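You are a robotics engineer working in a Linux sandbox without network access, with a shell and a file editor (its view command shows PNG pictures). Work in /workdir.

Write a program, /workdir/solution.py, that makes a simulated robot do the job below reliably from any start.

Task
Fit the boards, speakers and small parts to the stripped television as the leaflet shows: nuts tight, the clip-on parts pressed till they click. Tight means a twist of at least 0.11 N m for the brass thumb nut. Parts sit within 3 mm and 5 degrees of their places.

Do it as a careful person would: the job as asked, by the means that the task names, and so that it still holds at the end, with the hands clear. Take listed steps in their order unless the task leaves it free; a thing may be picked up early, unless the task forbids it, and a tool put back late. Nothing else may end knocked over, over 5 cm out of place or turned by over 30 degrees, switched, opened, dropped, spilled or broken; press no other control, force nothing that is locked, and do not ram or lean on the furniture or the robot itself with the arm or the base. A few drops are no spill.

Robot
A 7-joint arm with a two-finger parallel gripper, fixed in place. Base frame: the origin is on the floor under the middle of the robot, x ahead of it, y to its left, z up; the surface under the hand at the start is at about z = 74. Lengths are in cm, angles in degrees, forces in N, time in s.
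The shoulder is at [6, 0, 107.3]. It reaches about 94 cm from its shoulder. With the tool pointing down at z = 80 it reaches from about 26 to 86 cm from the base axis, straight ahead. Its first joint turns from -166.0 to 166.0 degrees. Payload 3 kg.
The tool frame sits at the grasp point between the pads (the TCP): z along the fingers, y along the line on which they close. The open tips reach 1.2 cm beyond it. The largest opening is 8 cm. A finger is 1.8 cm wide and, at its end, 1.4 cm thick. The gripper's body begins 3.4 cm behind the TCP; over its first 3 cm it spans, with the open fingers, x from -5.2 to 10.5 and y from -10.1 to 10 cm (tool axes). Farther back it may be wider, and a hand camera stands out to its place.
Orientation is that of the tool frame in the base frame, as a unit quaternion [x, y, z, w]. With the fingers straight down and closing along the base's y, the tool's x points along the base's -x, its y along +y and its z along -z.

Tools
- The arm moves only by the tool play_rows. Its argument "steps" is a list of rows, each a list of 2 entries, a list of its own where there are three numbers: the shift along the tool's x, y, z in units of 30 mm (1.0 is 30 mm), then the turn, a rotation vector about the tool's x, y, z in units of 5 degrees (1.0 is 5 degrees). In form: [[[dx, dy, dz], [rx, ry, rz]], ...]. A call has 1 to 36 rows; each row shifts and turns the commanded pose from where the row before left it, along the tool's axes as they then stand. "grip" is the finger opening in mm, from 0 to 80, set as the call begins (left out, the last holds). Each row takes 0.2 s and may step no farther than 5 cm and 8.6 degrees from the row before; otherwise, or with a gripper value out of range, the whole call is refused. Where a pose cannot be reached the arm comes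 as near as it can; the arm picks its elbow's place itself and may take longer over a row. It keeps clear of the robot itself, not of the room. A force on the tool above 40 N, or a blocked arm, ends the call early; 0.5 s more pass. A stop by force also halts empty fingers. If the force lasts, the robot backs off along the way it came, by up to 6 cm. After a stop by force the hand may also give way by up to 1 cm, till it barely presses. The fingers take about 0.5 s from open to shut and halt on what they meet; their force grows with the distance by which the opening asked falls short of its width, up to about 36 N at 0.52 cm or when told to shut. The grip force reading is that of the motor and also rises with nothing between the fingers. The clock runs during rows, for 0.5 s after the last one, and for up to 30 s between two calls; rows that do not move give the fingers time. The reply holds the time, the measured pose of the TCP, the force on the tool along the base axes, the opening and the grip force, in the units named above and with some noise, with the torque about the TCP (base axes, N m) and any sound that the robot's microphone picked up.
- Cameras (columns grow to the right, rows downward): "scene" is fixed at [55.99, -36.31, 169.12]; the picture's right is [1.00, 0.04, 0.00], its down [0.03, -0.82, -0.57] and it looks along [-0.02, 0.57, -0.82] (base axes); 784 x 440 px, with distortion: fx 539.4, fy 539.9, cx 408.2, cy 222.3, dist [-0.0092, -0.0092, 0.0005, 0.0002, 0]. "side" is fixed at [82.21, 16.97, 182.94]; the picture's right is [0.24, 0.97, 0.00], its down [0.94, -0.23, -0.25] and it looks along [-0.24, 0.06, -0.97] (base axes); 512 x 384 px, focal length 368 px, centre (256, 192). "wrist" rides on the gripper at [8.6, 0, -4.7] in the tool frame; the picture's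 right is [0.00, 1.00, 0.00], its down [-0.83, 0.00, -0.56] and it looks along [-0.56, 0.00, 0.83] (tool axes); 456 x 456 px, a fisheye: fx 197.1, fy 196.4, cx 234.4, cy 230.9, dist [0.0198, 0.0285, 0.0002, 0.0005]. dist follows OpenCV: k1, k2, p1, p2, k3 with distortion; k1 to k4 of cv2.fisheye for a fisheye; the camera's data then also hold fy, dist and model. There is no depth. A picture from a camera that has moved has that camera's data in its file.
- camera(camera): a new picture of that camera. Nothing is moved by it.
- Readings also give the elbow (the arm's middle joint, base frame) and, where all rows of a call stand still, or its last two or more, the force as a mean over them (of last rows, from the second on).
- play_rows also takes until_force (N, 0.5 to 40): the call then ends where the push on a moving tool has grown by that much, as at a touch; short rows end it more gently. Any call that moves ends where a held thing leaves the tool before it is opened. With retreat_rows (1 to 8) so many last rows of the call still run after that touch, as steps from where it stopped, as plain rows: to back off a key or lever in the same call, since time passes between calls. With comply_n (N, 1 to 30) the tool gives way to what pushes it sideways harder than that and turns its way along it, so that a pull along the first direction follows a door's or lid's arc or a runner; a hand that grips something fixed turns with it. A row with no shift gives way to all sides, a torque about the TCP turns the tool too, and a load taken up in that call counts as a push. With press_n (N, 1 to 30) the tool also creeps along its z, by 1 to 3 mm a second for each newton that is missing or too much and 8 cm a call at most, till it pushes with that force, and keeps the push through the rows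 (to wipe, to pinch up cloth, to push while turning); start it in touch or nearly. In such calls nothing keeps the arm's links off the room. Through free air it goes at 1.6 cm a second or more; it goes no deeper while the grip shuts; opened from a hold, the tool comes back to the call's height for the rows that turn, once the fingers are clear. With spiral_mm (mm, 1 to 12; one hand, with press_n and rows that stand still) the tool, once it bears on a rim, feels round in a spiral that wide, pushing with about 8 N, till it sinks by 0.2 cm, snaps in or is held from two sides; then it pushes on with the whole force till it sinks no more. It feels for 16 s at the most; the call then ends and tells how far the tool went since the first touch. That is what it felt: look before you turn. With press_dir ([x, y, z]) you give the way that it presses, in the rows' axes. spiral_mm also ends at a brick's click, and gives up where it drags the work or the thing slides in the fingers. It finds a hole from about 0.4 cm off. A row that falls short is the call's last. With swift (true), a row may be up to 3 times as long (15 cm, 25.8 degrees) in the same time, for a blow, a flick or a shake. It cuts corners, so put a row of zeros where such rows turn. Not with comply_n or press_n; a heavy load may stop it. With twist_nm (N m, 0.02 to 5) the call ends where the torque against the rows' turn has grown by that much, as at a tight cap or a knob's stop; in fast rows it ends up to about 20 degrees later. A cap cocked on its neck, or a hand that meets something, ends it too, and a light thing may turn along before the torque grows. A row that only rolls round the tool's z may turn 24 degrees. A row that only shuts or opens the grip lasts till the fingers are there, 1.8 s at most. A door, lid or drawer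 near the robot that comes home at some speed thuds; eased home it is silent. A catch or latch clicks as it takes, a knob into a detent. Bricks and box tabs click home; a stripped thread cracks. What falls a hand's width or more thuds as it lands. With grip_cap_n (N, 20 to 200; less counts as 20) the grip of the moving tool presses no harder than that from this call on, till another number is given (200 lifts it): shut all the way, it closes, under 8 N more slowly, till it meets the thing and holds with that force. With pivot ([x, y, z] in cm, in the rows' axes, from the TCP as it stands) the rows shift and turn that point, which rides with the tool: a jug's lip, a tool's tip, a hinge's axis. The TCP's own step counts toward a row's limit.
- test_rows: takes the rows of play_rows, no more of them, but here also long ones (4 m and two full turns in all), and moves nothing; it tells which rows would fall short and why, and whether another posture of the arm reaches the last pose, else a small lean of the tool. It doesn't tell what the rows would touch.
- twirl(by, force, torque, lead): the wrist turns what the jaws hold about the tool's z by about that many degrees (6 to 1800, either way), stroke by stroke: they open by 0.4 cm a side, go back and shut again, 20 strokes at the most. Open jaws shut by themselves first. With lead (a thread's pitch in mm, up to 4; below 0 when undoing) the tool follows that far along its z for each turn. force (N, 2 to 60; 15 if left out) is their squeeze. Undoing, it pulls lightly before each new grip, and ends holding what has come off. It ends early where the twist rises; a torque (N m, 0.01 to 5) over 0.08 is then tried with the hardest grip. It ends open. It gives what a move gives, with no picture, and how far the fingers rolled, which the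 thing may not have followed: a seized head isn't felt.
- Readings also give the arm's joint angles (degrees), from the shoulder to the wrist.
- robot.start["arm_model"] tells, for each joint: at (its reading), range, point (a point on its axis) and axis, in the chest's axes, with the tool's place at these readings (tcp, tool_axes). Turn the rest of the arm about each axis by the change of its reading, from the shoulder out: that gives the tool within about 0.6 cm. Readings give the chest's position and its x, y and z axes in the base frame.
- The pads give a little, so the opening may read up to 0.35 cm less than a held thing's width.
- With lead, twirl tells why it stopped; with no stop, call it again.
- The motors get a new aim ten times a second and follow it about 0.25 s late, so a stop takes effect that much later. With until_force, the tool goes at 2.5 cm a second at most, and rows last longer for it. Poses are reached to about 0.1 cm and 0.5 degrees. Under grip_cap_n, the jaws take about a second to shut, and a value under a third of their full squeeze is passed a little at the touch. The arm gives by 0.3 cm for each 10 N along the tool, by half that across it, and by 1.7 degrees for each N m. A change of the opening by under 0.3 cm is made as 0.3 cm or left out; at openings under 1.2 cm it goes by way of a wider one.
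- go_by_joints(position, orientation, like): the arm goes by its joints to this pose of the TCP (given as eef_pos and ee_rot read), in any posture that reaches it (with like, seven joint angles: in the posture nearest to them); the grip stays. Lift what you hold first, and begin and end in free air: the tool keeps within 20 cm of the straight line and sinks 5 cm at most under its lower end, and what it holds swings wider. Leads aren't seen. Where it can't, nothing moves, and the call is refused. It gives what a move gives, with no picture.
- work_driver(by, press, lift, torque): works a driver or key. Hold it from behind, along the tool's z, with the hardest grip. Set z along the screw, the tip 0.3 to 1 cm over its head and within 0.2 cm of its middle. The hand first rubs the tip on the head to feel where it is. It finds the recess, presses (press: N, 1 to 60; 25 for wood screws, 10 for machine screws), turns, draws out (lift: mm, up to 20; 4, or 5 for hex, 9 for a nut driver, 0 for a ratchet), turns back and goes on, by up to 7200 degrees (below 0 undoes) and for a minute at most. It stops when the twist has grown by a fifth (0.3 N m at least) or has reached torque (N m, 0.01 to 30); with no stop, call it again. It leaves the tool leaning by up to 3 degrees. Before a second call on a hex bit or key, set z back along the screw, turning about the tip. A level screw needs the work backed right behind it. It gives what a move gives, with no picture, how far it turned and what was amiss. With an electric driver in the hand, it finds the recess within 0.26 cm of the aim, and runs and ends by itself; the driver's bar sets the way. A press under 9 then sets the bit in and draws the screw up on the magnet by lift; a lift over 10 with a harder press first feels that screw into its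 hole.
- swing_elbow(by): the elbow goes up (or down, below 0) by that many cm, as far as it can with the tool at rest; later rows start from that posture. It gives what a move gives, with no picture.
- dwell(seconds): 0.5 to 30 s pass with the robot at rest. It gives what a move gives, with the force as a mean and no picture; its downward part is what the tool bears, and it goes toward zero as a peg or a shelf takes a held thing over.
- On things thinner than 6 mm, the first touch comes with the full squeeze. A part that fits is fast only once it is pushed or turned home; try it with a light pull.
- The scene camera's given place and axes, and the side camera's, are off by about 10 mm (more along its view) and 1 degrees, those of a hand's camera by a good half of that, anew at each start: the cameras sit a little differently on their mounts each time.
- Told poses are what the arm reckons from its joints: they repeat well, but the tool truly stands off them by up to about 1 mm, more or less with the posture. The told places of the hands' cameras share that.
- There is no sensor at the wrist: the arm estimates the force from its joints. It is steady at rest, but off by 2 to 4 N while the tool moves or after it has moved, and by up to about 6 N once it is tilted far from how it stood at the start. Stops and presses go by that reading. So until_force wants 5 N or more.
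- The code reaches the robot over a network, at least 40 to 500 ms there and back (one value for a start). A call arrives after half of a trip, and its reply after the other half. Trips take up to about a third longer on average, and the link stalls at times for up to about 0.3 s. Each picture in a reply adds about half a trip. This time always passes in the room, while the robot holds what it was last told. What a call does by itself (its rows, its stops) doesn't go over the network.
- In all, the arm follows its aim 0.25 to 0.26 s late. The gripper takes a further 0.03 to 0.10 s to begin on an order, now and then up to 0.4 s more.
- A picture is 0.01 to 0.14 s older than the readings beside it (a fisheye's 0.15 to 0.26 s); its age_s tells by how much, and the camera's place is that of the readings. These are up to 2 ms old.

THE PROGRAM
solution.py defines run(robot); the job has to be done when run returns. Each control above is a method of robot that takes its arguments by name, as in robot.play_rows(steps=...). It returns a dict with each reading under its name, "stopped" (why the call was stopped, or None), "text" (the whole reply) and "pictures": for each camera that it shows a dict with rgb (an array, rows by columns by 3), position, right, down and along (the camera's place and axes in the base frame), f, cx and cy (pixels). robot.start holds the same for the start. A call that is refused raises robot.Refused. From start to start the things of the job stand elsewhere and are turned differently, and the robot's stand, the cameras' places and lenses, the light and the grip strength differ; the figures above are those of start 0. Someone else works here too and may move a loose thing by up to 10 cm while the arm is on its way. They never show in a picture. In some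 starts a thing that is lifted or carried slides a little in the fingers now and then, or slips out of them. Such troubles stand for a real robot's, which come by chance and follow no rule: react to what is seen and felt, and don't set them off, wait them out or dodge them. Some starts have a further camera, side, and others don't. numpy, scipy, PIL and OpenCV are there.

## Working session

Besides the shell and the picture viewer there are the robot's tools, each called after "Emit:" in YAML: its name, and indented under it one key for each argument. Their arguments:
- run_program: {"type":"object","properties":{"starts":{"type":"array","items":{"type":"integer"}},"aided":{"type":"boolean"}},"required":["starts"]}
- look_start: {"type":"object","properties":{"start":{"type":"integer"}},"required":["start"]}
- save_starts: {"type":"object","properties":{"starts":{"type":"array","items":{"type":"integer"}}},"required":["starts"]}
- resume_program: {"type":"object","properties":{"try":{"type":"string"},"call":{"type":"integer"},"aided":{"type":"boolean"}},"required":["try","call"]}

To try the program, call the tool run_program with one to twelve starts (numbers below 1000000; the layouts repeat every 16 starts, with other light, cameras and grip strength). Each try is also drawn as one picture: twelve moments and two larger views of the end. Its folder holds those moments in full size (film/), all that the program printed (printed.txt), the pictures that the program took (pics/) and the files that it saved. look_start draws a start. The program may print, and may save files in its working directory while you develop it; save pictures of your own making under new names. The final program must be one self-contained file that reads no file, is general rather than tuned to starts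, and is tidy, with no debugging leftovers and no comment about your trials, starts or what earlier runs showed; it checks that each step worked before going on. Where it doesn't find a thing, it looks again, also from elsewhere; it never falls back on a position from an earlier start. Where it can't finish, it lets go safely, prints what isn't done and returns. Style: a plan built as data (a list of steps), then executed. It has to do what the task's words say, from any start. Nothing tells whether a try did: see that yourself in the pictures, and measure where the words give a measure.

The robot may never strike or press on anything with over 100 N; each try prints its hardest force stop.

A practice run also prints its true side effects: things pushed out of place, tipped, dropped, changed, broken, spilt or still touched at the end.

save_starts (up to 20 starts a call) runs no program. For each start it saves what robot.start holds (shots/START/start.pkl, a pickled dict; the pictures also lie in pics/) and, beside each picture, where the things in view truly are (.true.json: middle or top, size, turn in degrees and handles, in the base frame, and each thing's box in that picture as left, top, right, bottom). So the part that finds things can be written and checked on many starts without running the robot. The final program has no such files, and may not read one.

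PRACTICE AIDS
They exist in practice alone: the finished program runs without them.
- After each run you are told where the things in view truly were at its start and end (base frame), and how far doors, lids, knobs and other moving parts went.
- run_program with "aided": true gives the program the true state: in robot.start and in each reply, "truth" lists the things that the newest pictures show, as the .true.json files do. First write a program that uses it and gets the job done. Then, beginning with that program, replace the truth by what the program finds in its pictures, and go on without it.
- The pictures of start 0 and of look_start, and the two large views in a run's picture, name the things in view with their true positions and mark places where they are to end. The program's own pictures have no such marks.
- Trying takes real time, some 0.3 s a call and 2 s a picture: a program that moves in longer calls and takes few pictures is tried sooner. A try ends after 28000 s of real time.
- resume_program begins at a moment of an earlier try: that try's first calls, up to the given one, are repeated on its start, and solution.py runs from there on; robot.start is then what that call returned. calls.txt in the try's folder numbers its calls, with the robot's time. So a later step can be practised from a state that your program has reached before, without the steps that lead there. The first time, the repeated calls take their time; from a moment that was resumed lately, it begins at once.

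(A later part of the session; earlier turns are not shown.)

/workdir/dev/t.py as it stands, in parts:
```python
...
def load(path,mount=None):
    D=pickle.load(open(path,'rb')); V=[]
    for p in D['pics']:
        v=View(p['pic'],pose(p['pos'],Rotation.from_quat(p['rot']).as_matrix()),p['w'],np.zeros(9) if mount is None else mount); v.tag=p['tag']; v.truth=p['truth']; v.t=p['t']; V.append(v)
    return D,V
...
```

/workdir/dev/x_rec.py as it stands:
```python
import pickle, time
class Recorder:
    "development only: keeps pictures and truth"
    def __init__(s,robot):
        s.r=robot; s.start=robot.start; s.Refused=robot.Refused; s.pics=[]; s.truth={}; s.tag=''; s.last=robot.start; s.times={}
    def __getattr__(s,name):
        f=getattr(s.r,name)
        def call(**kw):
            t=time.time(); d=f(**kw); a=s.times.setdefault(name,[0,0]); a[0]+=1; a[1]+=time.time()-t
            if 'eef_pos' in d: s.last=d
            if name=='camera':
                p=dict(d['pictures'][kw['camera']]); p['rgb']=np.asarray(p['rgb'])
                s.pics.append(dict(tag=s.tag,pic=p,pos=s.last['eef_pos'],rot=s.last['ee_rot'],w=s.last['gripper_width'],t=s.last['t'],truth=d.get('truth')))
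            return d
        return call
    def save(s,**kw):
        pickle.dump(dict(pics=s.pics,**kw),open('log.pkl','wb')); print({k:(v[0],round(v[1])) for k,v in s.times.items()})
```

```bash
cd /workdir; grep -n -i "stop\|force" runs/010_start0/calls.txt | cut -c1-220 | head -8; sed -n 55,62p runs/010_start0/calls.txt | cut -c1-200; ls runs/010_start0; python -c "
import pickle;d=pickle.load(open('shots/0/start.pkl','rb'));print(d['arm_model'])"
```

```text
55 117.4 s play_rows
56 117.6 s test_rows
57 120.7 s play_rows
58 124.3 s play_rows
59 126.2 s play_rows
60 127.3 s play_rows
61 127.5 s test_rows
62 129.5 s play_rows
calls.txt
film
film.png
pics
printed.txt
solution.py
{'at': [67.63, -7.66, 0.05, 132.2, 0.03, 55.39, 67.62], 'range': [[-164.0, 164.0], [-99.0, 99.0], [-164.0, 164.0], [6.0, 174.0], [-164.0, 164.0], [-33.0, 179.0], [-209.0, 119.0]], 'point': [[6.0, 0.0, 0.0], [6.0, 0.0, 0.0], [4.4, -3.89, 31.32], [7.5, 3.67, 32.42], [21.29, 37.26, 17.44], [21.29, 37.26, 17.44], [24.64, 45.41, 6.75]], 'axis': [[0.0, 0.0, 1.0], [-0.9248, 0.3805, 0.0], [-0.0507, -0.1232, 0.9911], [-0.9251, 0.3797, -0.0001], [0.3128, 0.762, -0.567], [-0.925, 0.38, 0.0003], [0.0002, 0.0012, -1.0]], 'slides': [False, False, False, False, False, False, False], 'tcp': [24.64, 45.42, -3.25], 'tool_axes': [[-1.0, -0.0009, -0.0002], [-0.0009, 1.0, 0.0012], [0.0002, 0.0012, -1.0]]}
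```

View /workdir/runs/010_start0/film.png

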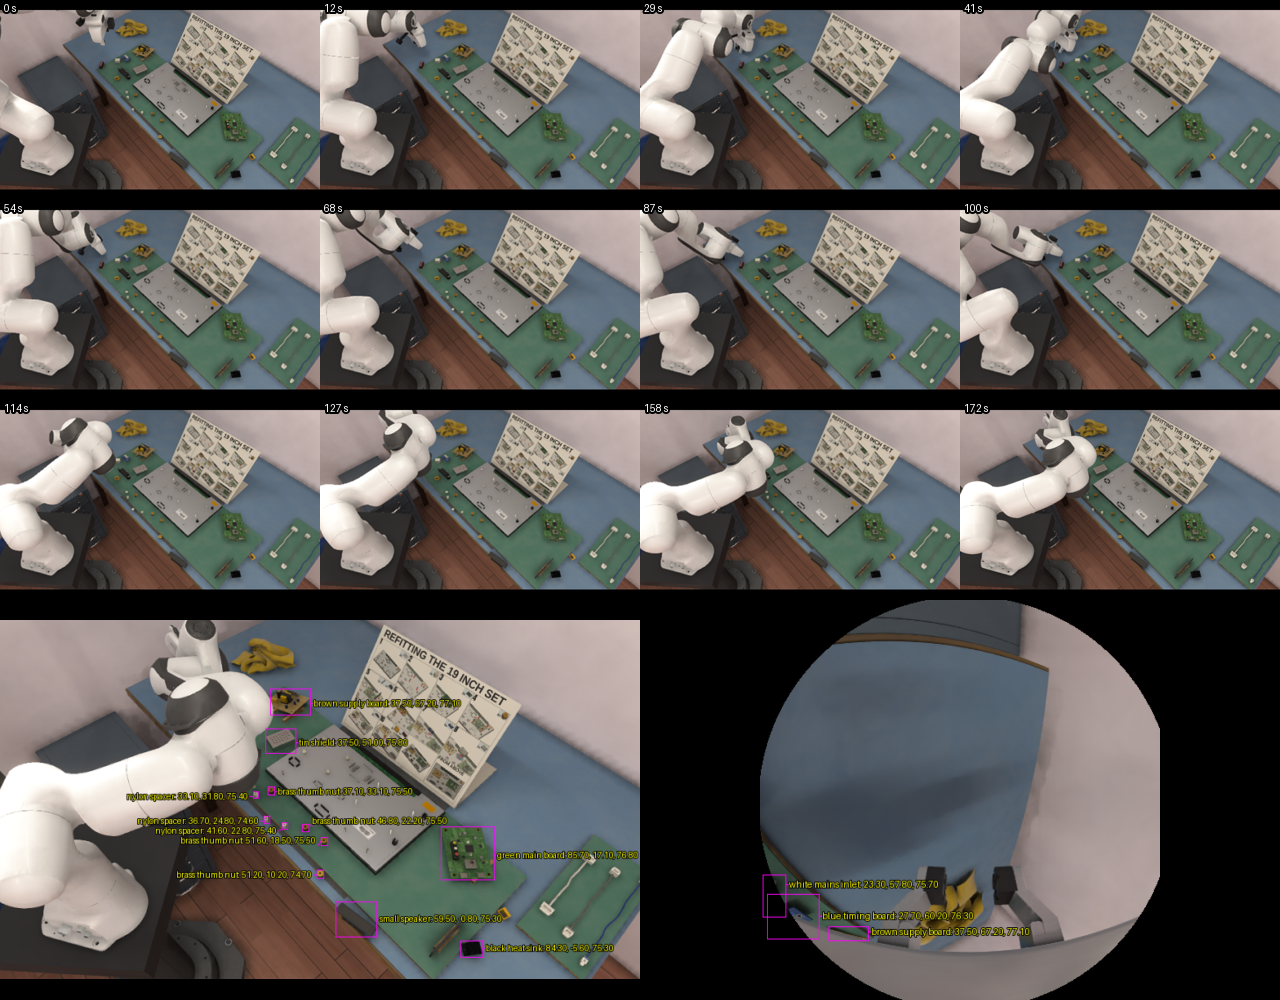

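```bash
cd /workdir; ls; ls dev; wc -l dev/m*.py; cat dev/build.py; cat dev/m0_core.py dev/m1_arm.py
```

```text
dev
pics
runs
shots
solution.py
start0
v
ba.py
base.py
build.py
c_find.py
e1.py
e2.py
e3.py
e4.py
e5.py
e6.py
e7.py
f_parts.py
f_parts2.py
f_tv.py
m0_core.py
m1_arm.py
m1b_stuff.py
m2_solid.py
m2b_models.py
m2c_parts.py
m3_find.py
m3b_search.py
m3c_parts.py
m4_world.py
shapes.py
show.py
t.py
x_rec.py
  148 dev/m0_core.py
   84 dev/m1_arm.py
   46 dev/m1b_stuff.py
  193 dev/m2_solid.py
   32 dev/m2b_models.py
   10 dev/m2c_parts.py
   24 dev/m3_find.py
  121 dev/m3b_search.py
   80 dev/m3c_parts.py
   96 dev/m4_world.py
  834 total
"build.py [extra dev files...]: modules + extras -> solution.py"
import sys,glob
files=sorted(glob.glob('/workdir/dev/m[0-9]*_*.py'))
if len(sys.argv)>1: files+=['/workdir/dev/x_rec.py']+['/workdir/dev/'+a for a in sys.argv[1:]]
src='\n'.join(open(f).read().strip('\n')+'\n\n' for f in files).rstrip('\n')+'\n'
compile(src,'solution.py','exec'); open('/workdir/solution.py','w').write(src); print(len(src.splitlines()),'lines')
"""Refit the stripped television as its leaflet shows.

Everything is found with the wrist camera by fitting simple solid models to its pictures.
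Lengths are in cm and poses are 4 x 4 matrices in the robot's base frame unless said otherwise.
"""
import functools
import itertools
import math

import cv2
import numpy as np
from scipy.ndimage import distance_transform_edt
from scipy.spatial.transform import Rotation

X, Y, Z = np.eye(3)


class Trouble(Exception):
    """A step did not come off; the message says how."""


# ---------------------------------------------------------------- geometry

def unit(v):
    v = np.asarray(v, float)
    return v / (np.linalg.norm(v, axis=-1, keepdims=True) + 1e-12)


def turn(axis, degrees):
    return Rotation.from_rotvec(np.asarray(axis, float) * math.radians(degrees)).as_matrix()


def pose(place=(0, 0, 0), axes=None):
    T = np.eye(4)
    T[:3, 3] = place
    if axes is not None:
        T[:3, :3] = axes
    return T


def inverse(T):
    return pose(-T[:3, :3].T @ T[:3, 3], T[:3, :3].T)


def apply(T, points):
    return np.asarray(points, float) @ T[:3, :3].T + T[:3, 3]


def shifted(T, by):
    return pose(T[:3, 3] + by, T[:3, :3])


def raised(T, by):
    return shifted(T, Z * by)


def twist(six):
    """The pose for a shift and a rotation vector."""
    return pose(six[:3], Rotation.from_rotvec(six[3:6]).as_matrix())


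def gap(A, B):
    """Distance and angle (degrees) between two poses."""
    cosine = (np.trace(A[:3, :3].T @ B[:3, :3]) - 1) / 2
    return np.linalg.norm(A[:3, 3] - B[:3, 3]), math.degrees(math.acos(np.clip(cosine, -1, 1)))


def angle(a, b):
    return math.degrees(math.acos(np.clip(unit(a) @ unit(b), -1, 1)))


def swing(a, b):
    """The smallest rotation that takes direction a to direction b, as a rotation vector."""
    return unit(np.cross(a, b)) * math.radians(angle(a, b))


def heading(v):
    return math.degrees(math.atan2(v[1], v[0]))


def downward(yaw):
    """Axes of the tool pointing down with its x (the camera's side) along a heading."""
    return turn(Z, yaw) @ np.diag([1.0, -1.0, -1.0])


# ---------------------------------------------------------------- pictures

class View:
    """A picture of the wrist camera. `told` is its told pose, `tool` the TCP's pose then."""

    def __init__(self, picture, tool, opening, mount):
        self.rgb = np.asarray(picture["rgb"])
        u, _, vt = np.linalg.svd(np.array([picture[k] for k in ("right", "down", "along")]).T)
        self.told = pose(picture["position"], u @ vt)
        self.tool, self.opening = tool, opening
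        self.focal = np.array([picture["f"], picture.get("fy", picture["f"])])
        self.centre = np.array([picture["cx"], picture["cy"]])
        self.bend = [float(k) for k in picture["dist"][:4]]
        self.correct(mount)

    def correct(self, mount):
        """Apply the calibration: shift and turn of the camera, scale and shift of its picture."""
        self.T = self.told @ twist(mount)
        self.eye = self.T[:3, 3]
        self.f = self.focal * (1 + mount[6])
        self.c = self.centre + mount[7:9]
        self.drawn = {}

    def stretch(self, theta):
        t2, k = theta * theta, self.bend
        return 1 + t2 * (k[0] + t2 * (k[1] + t2 * (k[2] + t2 * k[3])))

    def pixel(self, q):
        """Column and row of points that are given in the camera's frame."""
        r = np.hypot(q[..., 0], q[..., 1]) + 1e-9
        theta = np.minimum(np.arctan2(r, q[..., 2]), 1.5)
        scale = theta * self.stretch(theta) / r
        return [q[..., k] * scale * float(self.f[k]) + float(self.c[k]) for k in (0, 1)]

    def project(self, points):
        return np.stack(self.pixel((points - self.eye) @ self.T[:3, :3]), -1)

    def rays(self, pixels):
        m = (np.asarray(pixels, float) - self.c) / self.f
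        bent = np.hypot(m[..., 0], m[..., 1]) + 1e-9
        theta = bent
        for _ in range(10):
            theta = bent / self.stretch(theta)
        q = np.concatenate([m * (np.sin(theta) / bent)[..., None], np.cos(theta)[..., None]], -1)
        return q @ self.T[:3, :3].T


def sample(image, pixels):
    """Bilinear lookup of an image at an array of pixel positions."""
    flat = np.asarray(pixels, np.float32).reshape(-1, 2)
    count, width = len(flat), 512
    padded = np.zeros((count // width + 1, width, 2), np.float32)
    padded.reshape(-1, 2)[:count] = flat
    out = cv2.remap(image, padded, None, cv2.INTER_LINEAR)
    return out.reshape(-1, *image.shape[2:])[:count].reshape(*pixels.shape[:-1], *image.shape[2:])


def plane_grid(T, x0, x1, y0, y1, step):
    """Points of a regular grid on the xy plane of T; rows run along y."""
    xs, ys = np.meshgrid(np.arange(x0, x1, step), np.arange(y0, y1, step))
    return apply(T, np.stack([xs, ys, np.zeros_like(xs)], -1))


# ---------------------------------------------------------------- the arm

STILL = [[0, 0, 0], [0, 0, 0]]
ROLL_RANGE = (72.0, 378.0)   # headings of the tool's x, counted from straight outward, that joint 7 allows


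class Arm:
    """Moves the tool through poses and keeps the latest readings."""

    def __init__(self, robot):
        self.robot = robot
        model = robot.start["arm_model"]
        self.shoulder = np.array(robot.start["chest position"]) + model["point"][1]
        self.mount = np.zeros(9)
        self.read(robot.start)
        self.aim = self.tool.copy()

    def read(self, reply):
        self.reply = reply
        self.tool = pose(reply["eef_pos"], Rotation.from_quat(reply["ee_rot"]).as_matrix())
        self.opening = reply["gripper_width"]
        self.force = np.array(reply["contact_force"])
        return reply

    def split(self, T):
        """A pose as place, lean from straight down, and roll counted from straight outward."""
        lean = swing(-Z, T[:3, 2])
        x = Rotation.from_rotvec(-lean).apply(T[:3, 0])
        roll = (heading(x) - heading(T[:3, 3] - self.shoulder) - 45) % 360 + 45
        return np.concatenate([T[:3, 3], lean, [roll]])

    def join(self, s):
        yaw = s[6] + heading(s[:3] - self.shoulder)
        return pose(s[:3], Rotation.from_rotvec(s[3:6]).as_matrix() @ downward(yaw))

    def between(self, A, B, step, degrees, eased=False):
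        """Poses along the straight way from A to B, rolling the way that joint 7 allows."""
        a, b = self.split(A), self.split(B)
        if gap(A, B)[1] < 25:
            b[6] = a[6] + (b[6] - a[6] + 180) % 360 - 180
        ends = [self.join(a + (b - a) * t) for t in np.linspace(0, 1, 5)]
        swept = 4 * max(gap(P, Q)[1] for P, Q in zip(ends, ends[1:]))
        count = max(gap(A, B)[0] / step, swept / degrees) * (1.5 if eased else 1)
        shares = np.linspace(0, 1, max(1, math.ceil(count)) + 1)[1:]
        if eased:
            shares = shares * shares * (3 - 2 * shares)
        return [self.join(a + (b - a) * t) for t in shares]

    def rows(self, poses, step, degrees, eased=False, pause=0):
        rows, last = [], self.aim
        for goal in poses:
            rows += [STILL] * (pause if rows else 0)
            for T in self.between(last, goal, step, degrees, eased):
                D = inverse(last) @ T
                spin = Rotation.from_matrix(D[:3, :3]).as_rotvec(degrees=True)
                rows.append([(D[:3, 3] / 3).tolist(), (spin / 5).tolist()])
                last = T
        return rows

    def can(self, *poses):
        """Whether the arm gets through these poses from where it is."""
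        rows = self.rows(poses, 14, 28)
        return len(rows) <= 36 and "would fall short" not in self.robot.test_rows(steps=rows)

    def go(self, *poses, step=4.5, degrees=8.0, eased=False, rest=0, **options):
        """Move through poses; False if the move was stopped or fell short."""
        rows = self.rows(poses, step, degrees, eased, pause=1) + [STILL] * rest
        for at in range(0, len(rows), 36):
            reply = self.read(self.robot.play_rows(steps=rows[at:at + 36], **options))
            if reply["stopped"]:
                break
        distance, off = gap(self.tool, poses[-1]) if poses else (0, 0)
        if reply["stopped"] or distance > 0.8 or off > 3:
            self.aim = self.tool.copy()
            return False
        if poses:
            self.aim = poses[-1].copy()
        return True

    def look(self):
        picture = self.robot.camera(camera="wrist")["pictures"]["wrist"]
        return View(picture, self.tool.copy(), self.opening, self.mount)
```

```bash
cd /workdir; cat dev/m1b_stuff.py dev/m2_solid.py dev/m2b_models.py dev/m2c_parts.py
```

```text
# ---------------------------------------------------------------- colours

# stuff: usual colour where it faces up, spread of its log brightness and of its hue, whether it mirrors
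LOOKS = {
    "mat": ((75, 110, 98), 0.22, 0.035, False), "table": ((107, 133, 156), 0.25, 0.04, False),
    "steel": ((152, 159, 165), 0.27, 0.035, False), "metal": ((135, 137, 135), 0.3, 0.04, True),
    "black": ((13, 14, 15), 0.38, 0.06, False), "charcoal": ((49, 51, 51), 0.25, 0.04, False),
    "grey": ((78, 82, 84), 0.22, 0.04, False), "white": ((185, 187, 177), 0.25, 0.04, False),
    "brass": ((172, 143, 62), 0.38, 0.06, True), "yellow": ((160, 128, 38), 0.3, 0.06, False),
    "orange": ((155, 115, 38), 0.25, 0.06, False), "red": ((78, 46, 47), 0.27, 0.05, False),
    "green": ((74, 104, 74), 0.23, 0.05, False), "blue": ((44, 72, 116), 0.23, 0.06, False),
    "tan": ((147, 131, 85), 0.22, 0.045, False), "wood": ((125, 108, 72), 0.35, 0.06, False),
    "hole": ((35, 38, 35), 0.5, 0.12, False), "label": ((170, 177, 184), 0.4, 0.04, False),
    "paper": ((200, 198, 178), 0.35, 0.05, False), "unknown": ((90, 90, 90), 0.8, 0.3, False),
}
STUFFS = list(LOOKS)
UNKNOWN = STUFFS.index("unknown")
COLOURS, BRIGHTNESS_SPREAD, HUE_SPREAD, MIRRORS = (np.array(column) for column in zip(*LOOKS.values()))
PLAIN = ~MIRRORS & (BRIGHTNESS_SPREAD < 0.39)


def log_colour(rgb):
    return np.log(np.asarray(rgb, np.float32) + 10)


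def shades(colours):
    """Log colours as brightness and as hue, which is a complex number."""
    r, g, b = np.moveaxis(colours, -1, 0)
    return (r + g + b) / 3, (r - b) * 0.707 + (2 * g - r - b) * 0.408j


def likeness(shade, usual, spread, tint):
    """Log likelihood of shades about a usual one, whose hue may be stronger or paler; a stray one gets 0."""
    strength = abs(usual[1]) + 1e-6
    off = (shade[1] - usual[1]) * (np.conj(usual[1]) + 1e-6) / strength
    along = tint + 0.2 * strength
    misfit = ((shade[0] - usual[0]) / spread) ** 2 + (off.real / along) ** 2 + (off.imag / tint) ** 2
    return np.maximum(-misfit / 2 - np.log(spread * tint * along), 0)


def looks_like(shade, stuff, flank):
    """The likeness to stuffs that face up or, darker, aside."""
    brightness, hue = (a[stuff] for a in shades(log_colour(COLOURS)))
    spread, tint = (a.astype(np.float32)[stuff] for a in (BRIGHTNESS_SPREAD, HUE_SPREAD))
    flank = np.asarray(flank, np.float32)
    return likeness(shade, (brightness - 0.4 * flank, hue), spread + 0.08 * flank, tint + 0.025 * flank)
# ---------------------------------------------------------------- solid models

def box(stuff, xs, ys, zs):
    return stuff, np.array([xs, ys, zs], float).T, -1


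def block(stuff, x, y, length, width, zs):
    return box(stuff, (x - length / 2, x + length / 2), (y - width / 2, y + width / 2), zs)


def post(stuff, x, y, diameter, zs):
    return stuff, block(stuff, x, y, diameter, diameter, zs)[1], 2


def boss(stuff, x, z, diameter, ys):
    return stuff, np.array([(x - diameter / 2, x + diameter / 2), ys, (z - diameter / 2, z + diameter / 2)]).T, 1


class Solid:
    """A union of boxes and cylinders, each of one stuff."""

    def __init__(self, pieces):
        self.pieces = pieces
        self.stuff = np.array([STUFFS.index(p[0]) for p in pieces])
        ends = np.array([p[1] for p in pieces])
        self.mid, self.half = ends.mean(1), abs(ends[:, 1] - ends[:, 0]) / 2
        self.axis = np.array([p[2] for p in pieces])
        self.round = (self.axis[:, None] >= 0) & (self.axis[:, None] != np.arange(3))
        self.low, self.high = (self.mid - self.half).min(0), (self.mid + self.half).max(0)
        self.centre, self.radius = (self.low + self.high) / 2, np.linalg.norm(self.high - self.low) / 2

    def cast(self, eye, rays):
        """Depth, stuff and surface normal where each ray first meets the solid."""
        depth, stuff, normal = np.full(len(rays), np.inf), np.full(len(rays), -1), np.zeros(rays.shape)
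        rays = np.where(abs(rays) < 1e-9, 1e-9, rays)
        offsets = self.mid - eye
        near = (offsets ** 2).sum(1)[:, None] - (offsets @ rays.T) ** 2 <= (self.half ** 2).sum(1)[:, None]
        for k in np.flatnonzero(near.any(1)):
            some = np.flatnonzero(near[k])
            start, way, curved = -offsets[k] / self.half[k], rays[some] / self.half[k], self.round[k]
            middle, spread = -start / way, 1 / abs(way)
            if curved.any():
                a, b = (way[:, curved] ** 2).sum(1), way[:, curved] @ start[curved]
                root = b * b - a * ((start[curved] ** 2).sum() - 1)
                middle[:, curved] = (-b / a)[:, None]
                spread[:, curved] = (np.sign(root) * np.sqrt(abs(root)) / a)[:, None]
            enter = (middle - spread).max(1)
            hit = (enter < (middle + spread).min(1)) & (enter > 0) & (enter < depth[some])
            face = (middle - spread).argmax(1)[hit]
            spot = start + way[hit] * enter[hit, None]
            facing = np.where(curved[face][:, None], curved, np.eye(3)[face])
            depth[some[hit]], stuff[some[hit]], normal[some[hit]] = enter[hit], self.stuff[k], unit(spot * facing)
        return depth, stuff, normal

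    def distance(self, points):
        """Signed distance of each point from the solid."""
        q = abs(points[:, None] - self.mid)
        radial = np.sqrt((q * q * self.round).sum(-1, keepdims=True))
        q = np.where(self.round, radial, q) - self.half
        outside = np.sqrt((np.maximum(q, 0) ** 2 / (1 + self.round)).sum(-1))
        return (outside + np.minimum(q.max(-1), 0)).min(1)

    def top(self, points):
        """Height of the solid's upper side over each point's x and y; -inf beside it."""
        over = (abs(points[..., None, :2] - self.mid[:, :2]) <= self.half[:, :2]).all(-1)
        return np.where(over, self.mid[:, 2] + self.half[:, 2], -np.inf).max(-1)

    def edges(self, eye, spacing):
        """Points along the edges and outlines that face the eye, their directions and pieces."""
        found = []
        for k, (mid, half, axis) in enumerate(zip(self.mid, self.half, self.axis)):
            seen = (eye - mid) / half
            lines = []
            if axis < 0:
                for a in range(3):
                    b, c = (a + 1) % 3, (a + 2) % 3
                    for sb, sc in itertools.product((-1, 1), repeat=2):
                        if max(sb * seen[b], sc * seen[c]) > 1:
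                            lines.append((a, sb * np.eye(3)[b] + sc * np.eye(3)[c]))
            else:
                b, c = np.eye(3)[(axis + 1) % 3], np.eye(3)[(axis + 2) % 3]
                t = np.linspace(0, 2 * np.pi, max(10, int(6.3 * (half @ b) / spacing)), endpoint=False)[:, None]
                ring = np.cos(t) * b + np.sin(t) * c
                for side in (-1, 1):
                    shown = (ring @ seen > 1) | (side * seen[axis] > 1)
                    found.append((k, ring[shown] + side * np.eye(3)[axis], (np.cos(t) * c - np.sin(t) * b)[shown]))
                far = math.hypot(seen @ b, seen @ c)
                for side in (-1, 1) if far > 1 else ():
                    at = math.atan2(seen @ c, seen @ b) + side * math.acos(1 / far)
                    lines.append((axis, math.cos(at) * b + math.sin(at) * c))
            for a, base in lines:
                count = int(2 * half[a] / spacing + 0.3)
                steps = (np.arange(count)[:, None] * 2 + 1) / max(count, 1) - 1
                found.append((k, base + steps * np.eye(3)[a], np.tile(np.eye(3)[a], (count, 1))))
        piece = np.concatenate([np.full(len(f[1]), f[0]) for f in found])
        points = self.mid[piece] + self.half[piece] * np.concatenate([f[1] for f in found])
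        return points, np.concatenate([f[2] for f in found]), piece


def cast_scene(scene, eye, rays):
    """Depth, stuff, normal and index of the thing met, for a list of (solid, pose)."""
    depth, normal = np.full(len(rays), np.inf), np.zeros(rays.shape)
    stuff, thing = np.full((2, len(rays)), -1)
    for index, (solid, T) in enumerate(scene):
        offset = apply(T, solid.centre) - eye
        some = np.flatnonzero(offset @ offset - (rays @ offset) ** 2 <= solid.radius ** 2)
        if len(some):
            d, s, n = solid.cast(apply(inverse(T), eye), rays[some] @ T[:3, :3])
            first = d < depth[some]
            some = some[first]
            depth[some], stuff[some], normal[some], thing[some] = d[first], s[first], n[first] @ T[:3, :3].T, index
    return depth, stuff, normal, thing


def hand_in_view(opening):
    """What the hand hides from its camera, a little oversize, in the tool's frame."""
    pieces = [box("unknown", (-3, 3), (-10.5, 10.5), (-10, -3.3))]
    for side in (-1, 1):
        y = side * opening / 2
        pieces += [box("unknown", (-0.98, 0.98), (y - side * 0.03, y + side * 1.1), (-1.1, 0.95)),
                   box("unknown", (-1.15, 1.15), (y + side * 0.1, y + side * 2.7), (-3.4, -0.6))]
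    return Solid(pieces)


# ---------------------------------------------------------------- fitting models to edges

def in_picture(view, pixels):
    return (np.linalg.norm(pixels - view.c, axis=-1) < 226) & (abs(pixels - 227.5) < 222).all(-1)


class Marks:
    """Where the edges of a posed solid are found in one view, within `reach` pixels of the model's."""

    def __init__(self, view, solid, T, others, reach, spacing=2.5):
        self.view = view
        eye = apply(inverse(T), view.eye)
        distance = max(solid.distance(eye[None])[0], 4) + 1
        points, ways, piece = solid.edges(eye, spacing * distance / view.f[0])
        world = apply(T, points)
        pixels = view.project(world)
        along = view.project(world + 0.01 * ways @ T[:3, :3].T) - pixels
        span = np.linalg.norm(world - view.eye, axis=1)
        keep = in_picture(view, pixels) & (np.linalg.norm(along, axis=1) > 0.003 * view.f[0] / span)
        points, piece, pixels, along, span = (a[keep] for a in (points, piece, pixels, unit(along), span))
        across = along[:, ::-1] * (1, -1)
        scene = [(solid, T), (hand_in_view(view.opening), view.tool)] + others
        offsets = np.array([-2.6, -0.8, -0.03, 0.03, 0.8, 2.6])[:, None, None]
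        met = cast_scene(scene, view.eye, view.rays(pixels + across * offsets).reshape(-1, 3))
        depth, stuff, normal, thing = (a.reshape(6, len(pixels), *a.shape[1:]) for a in met)
        stuff = np.where(stuff < 0, UNKNOWN, stuff)
        keep = (abs(depth[2:4] - span) < 0.012 * span).any(0) & (depth[2:4].min(0) > 0.988 * span) & (thing != 1).all(0)
        crease = ((normal[1] * normal[4]).sum(1) < 0.5) & (stuff == stuff[0]).all(0) & (thing == 0).all(0)
        keep &= (stuff[1] != stuff[4]) | (thing[1] != thing[4]) | crease
        self.points, self.piece, pixels, along, self.across = (a[keep] for a in (points, piece, pixels, along, across))
        self.search(pixels, along, stuff[1, keep], stuff[4, keep], reach)

    def search(self, pixels, along, before, after, reach):
        steps = np.arange(-reach - 1, reach + 1.01, 0.5)
        spots = pixels[:, None] + self.across[:, None] * steps[:, None]
        image = self.view.rgb.astype(np.float32)
        colour = sum(sample(image, spots + along[:, None] * s) for s in (-1, 0, 1)) / 3
        slope = (colour[:, 2:] - colour[:, :-2]) / (colour.mean((1, 2), keepdims=True) * 0.6 + 30)
        expected = np.log(COLOURS[after] / COLOURS[before])
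        known = (np.linalg.norm(expected, axis=1) > 0.5) & PLAIN[before] & PLAIN[after]
        signed = (slope * unit(COLOURS[after] - COLOURS[before])[:, None]).sum(-1)
        strength = np.where(known[:, None], np.maximum(signed, 0), np.linalg.norm(slope, axis=-1))
        left, middle, right = strength[:, :-2], strength[:, 1:-1], strength[:, 2:]
        offsets = steps[2:-2]
        merit = (middle >= left) * (middle > right) * np.sqrt(middle) * np.exp(-0.6 * (offsets / reach) ** 2)
        best = np.arange(len(pixels)), merit.argmax(1)
        peak = np.where(merit[best] > 0, middle[best], 0)
        fine = (left[best] - right[best]) / np.minimum(left[best] + right[best] - 2 * middle[best], -1e-6) / 4
        self.pixels, self.offset = pixels, offsets[best[1]] + np.clip(fine, -0.25, 0.25)
        self.target = (pixels * self.across).sum(1) + self.offset
        self.weight = np.clip((peak - 0.04) / 0.2, 0, 1) * np.where(known, 1, 0.6)

    def errors(self, T):
        return (self.view.project(apply(T, self.points)) * self.across).sum(1) - self.target


def adjust(errors, weights, x, spread, tolerance):
    """Robust least squares for x, held toward zero by `spread`; gives x and its covariance."""
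    e = errors(x)
    J = np.stack([(errors(x + d) - e) / d.sum() for d in np.diag(spread * 1e-3)], 1) * spread
    start = x = x / spread
    for _ in range(8):
        now = e + J @ (x - start)
        w = 4 * weights / (1 + (now / tolerance) ** 2) ** 2
        H = J.T @ (J * w[:, None]) + np.eye(len(x))
        x = x - np.linalg.solve(H, J.T @ (w * now) + x)
    return x * spread, np.linalg.inv(H) * np.outer(spread, spread)


# ---------------------------------------------------------------- the chassis and the bench

BOTH = (-1, 1)


def corners(x, y, dx, dy):
    return [(x + a * dx, y + b * dy) for b in (1, -1) for a in BOTH]


def pocket(stuff, x, y, length, width, height, wall=0.25):
    """Four low walls with open corners round a place for a part of the given size."""
    length, width = length + 0.08, width + 0.08
    return ([block(stuff, x, y + s * (width + wall) / 2, length * 0.67, wall, (0, height)) for s in BOTH]
            + [block(stuff, x + s * (length + wall) / 2, y, wall, width * 0.67, (0, height)) for s in BOTH])


STUDS = corners(10, 1.4, 6, 4)
CHASSIS = Solid(
    [block("steel", 0, -0.03, 41.2, 24.66, (-0.3, 0)), block("black", 0, -0.03, 41.4, 24.7, (-1.6, -0.3)),
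     block("orange", 17.22, 10.33, 3.35, 1.73, (-0.1, 0.02)), block("label", 10.5, -6.4, 6.2, 2.7, (-0.1, 0.02)),
     box("green", (-12.63, 12.63), (9.74, 10.9), (-0.1, 0.03)), box("charcoal", (-13.3, 13.3), (10.9, 13.5), (-0.1, 0.05))]
    + pocket("black", 0, -10.6, 4.2, 1.6, 0.65) + pocket("black", -17, -5.5, 2.8, 1.8, 0.65)
    + pocket("metal", -7, -5.8, 2.2, 1.2, 0.4) + pocket("metal", -0.5, -4, 2.2, 1.2, 0.4)
    + pocket("metal", -2, 5.2, 7, 4.8, 0.5)
    + [block("metal", -2 + s * 2.2, 5.2, 0.8, 2.4, (0, 0.4)) for s in BOTH]
    + [post("metal", -2 + s * 2.2, 5.2, 0.26, (0.4, 0.9)) for s in BOTH]
    + [post("metal", x, y, 0.36, (0, 1.9)) for x, y in STUDS]
    + [post("metal", x, -10.3, 0.3, (0, 1.6)) for x in (-16, -8, 8, 16)]
    + [post("white", x, y, d, zs) for x, y in corners(-12.8, 2.2, 4.8, 3.6)
       for d, zs in ((0.9, (0, 0.92)), (0.3, (0.92, 1.65)))]
    + [block("black", 18.6, 1.4 + s * 5.68, 0.97, 0.28, (0, 1.73)) for s in BOTH]
    + [block("black", x, y, 0.23, 0.92, (0, 1.73)) for x, y in corners(18.6, 1.4, 0.37, 5.36)])
TABLE_TOP, MAT_TOP = -2.43, -1.63
BENCH = Solid(
    [box("table", (-85, 67), (-24.15, 50), (-5, TABLE_TOP)), box("wood", (-85, 67), (-24.6, -24.15), (-5, TABLE_TOP)),
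     block("grey", 0, -21.2, 40, 1.2, (-2.5, TABLE_TOP + 0.01))]
    + [block(stuff, *outline, zs) for outline in ((0, -3.6, 90, 34), (58.4, 19, 17.2, 34.6))
       for stuff, zs in (("mat", (MAT_TOP - 0.05, MAT_TOP)), ("wood", (TABLE_TOP, MAT_TOP - 0.05)))]
    + [block("wood", x, 6.6, 0.8, 7.8, (MAT_TOP, MAT_TOP + 1)) for x in (-37.6, -32.4, 31.9, 37.1)]
    + [block("wood", x, -3.4, 0.6, 3, (MAT_TOP, MAT_TOP + 1)) for x in (-40.9, -39.1)]
    + [block("wood", x, -12.05, 0.5, 7, (MAT_TOP, MAT_TOP + 0.9)) for x in (41.05, 42.1)]
    + [box("unknown", (x - 1.5, x + 1.5), (y, 34), (MAT_TOP, -0.9)) for x, y in ((52.5, 8), (58.3, 6.7), (63.8, 4))])
```

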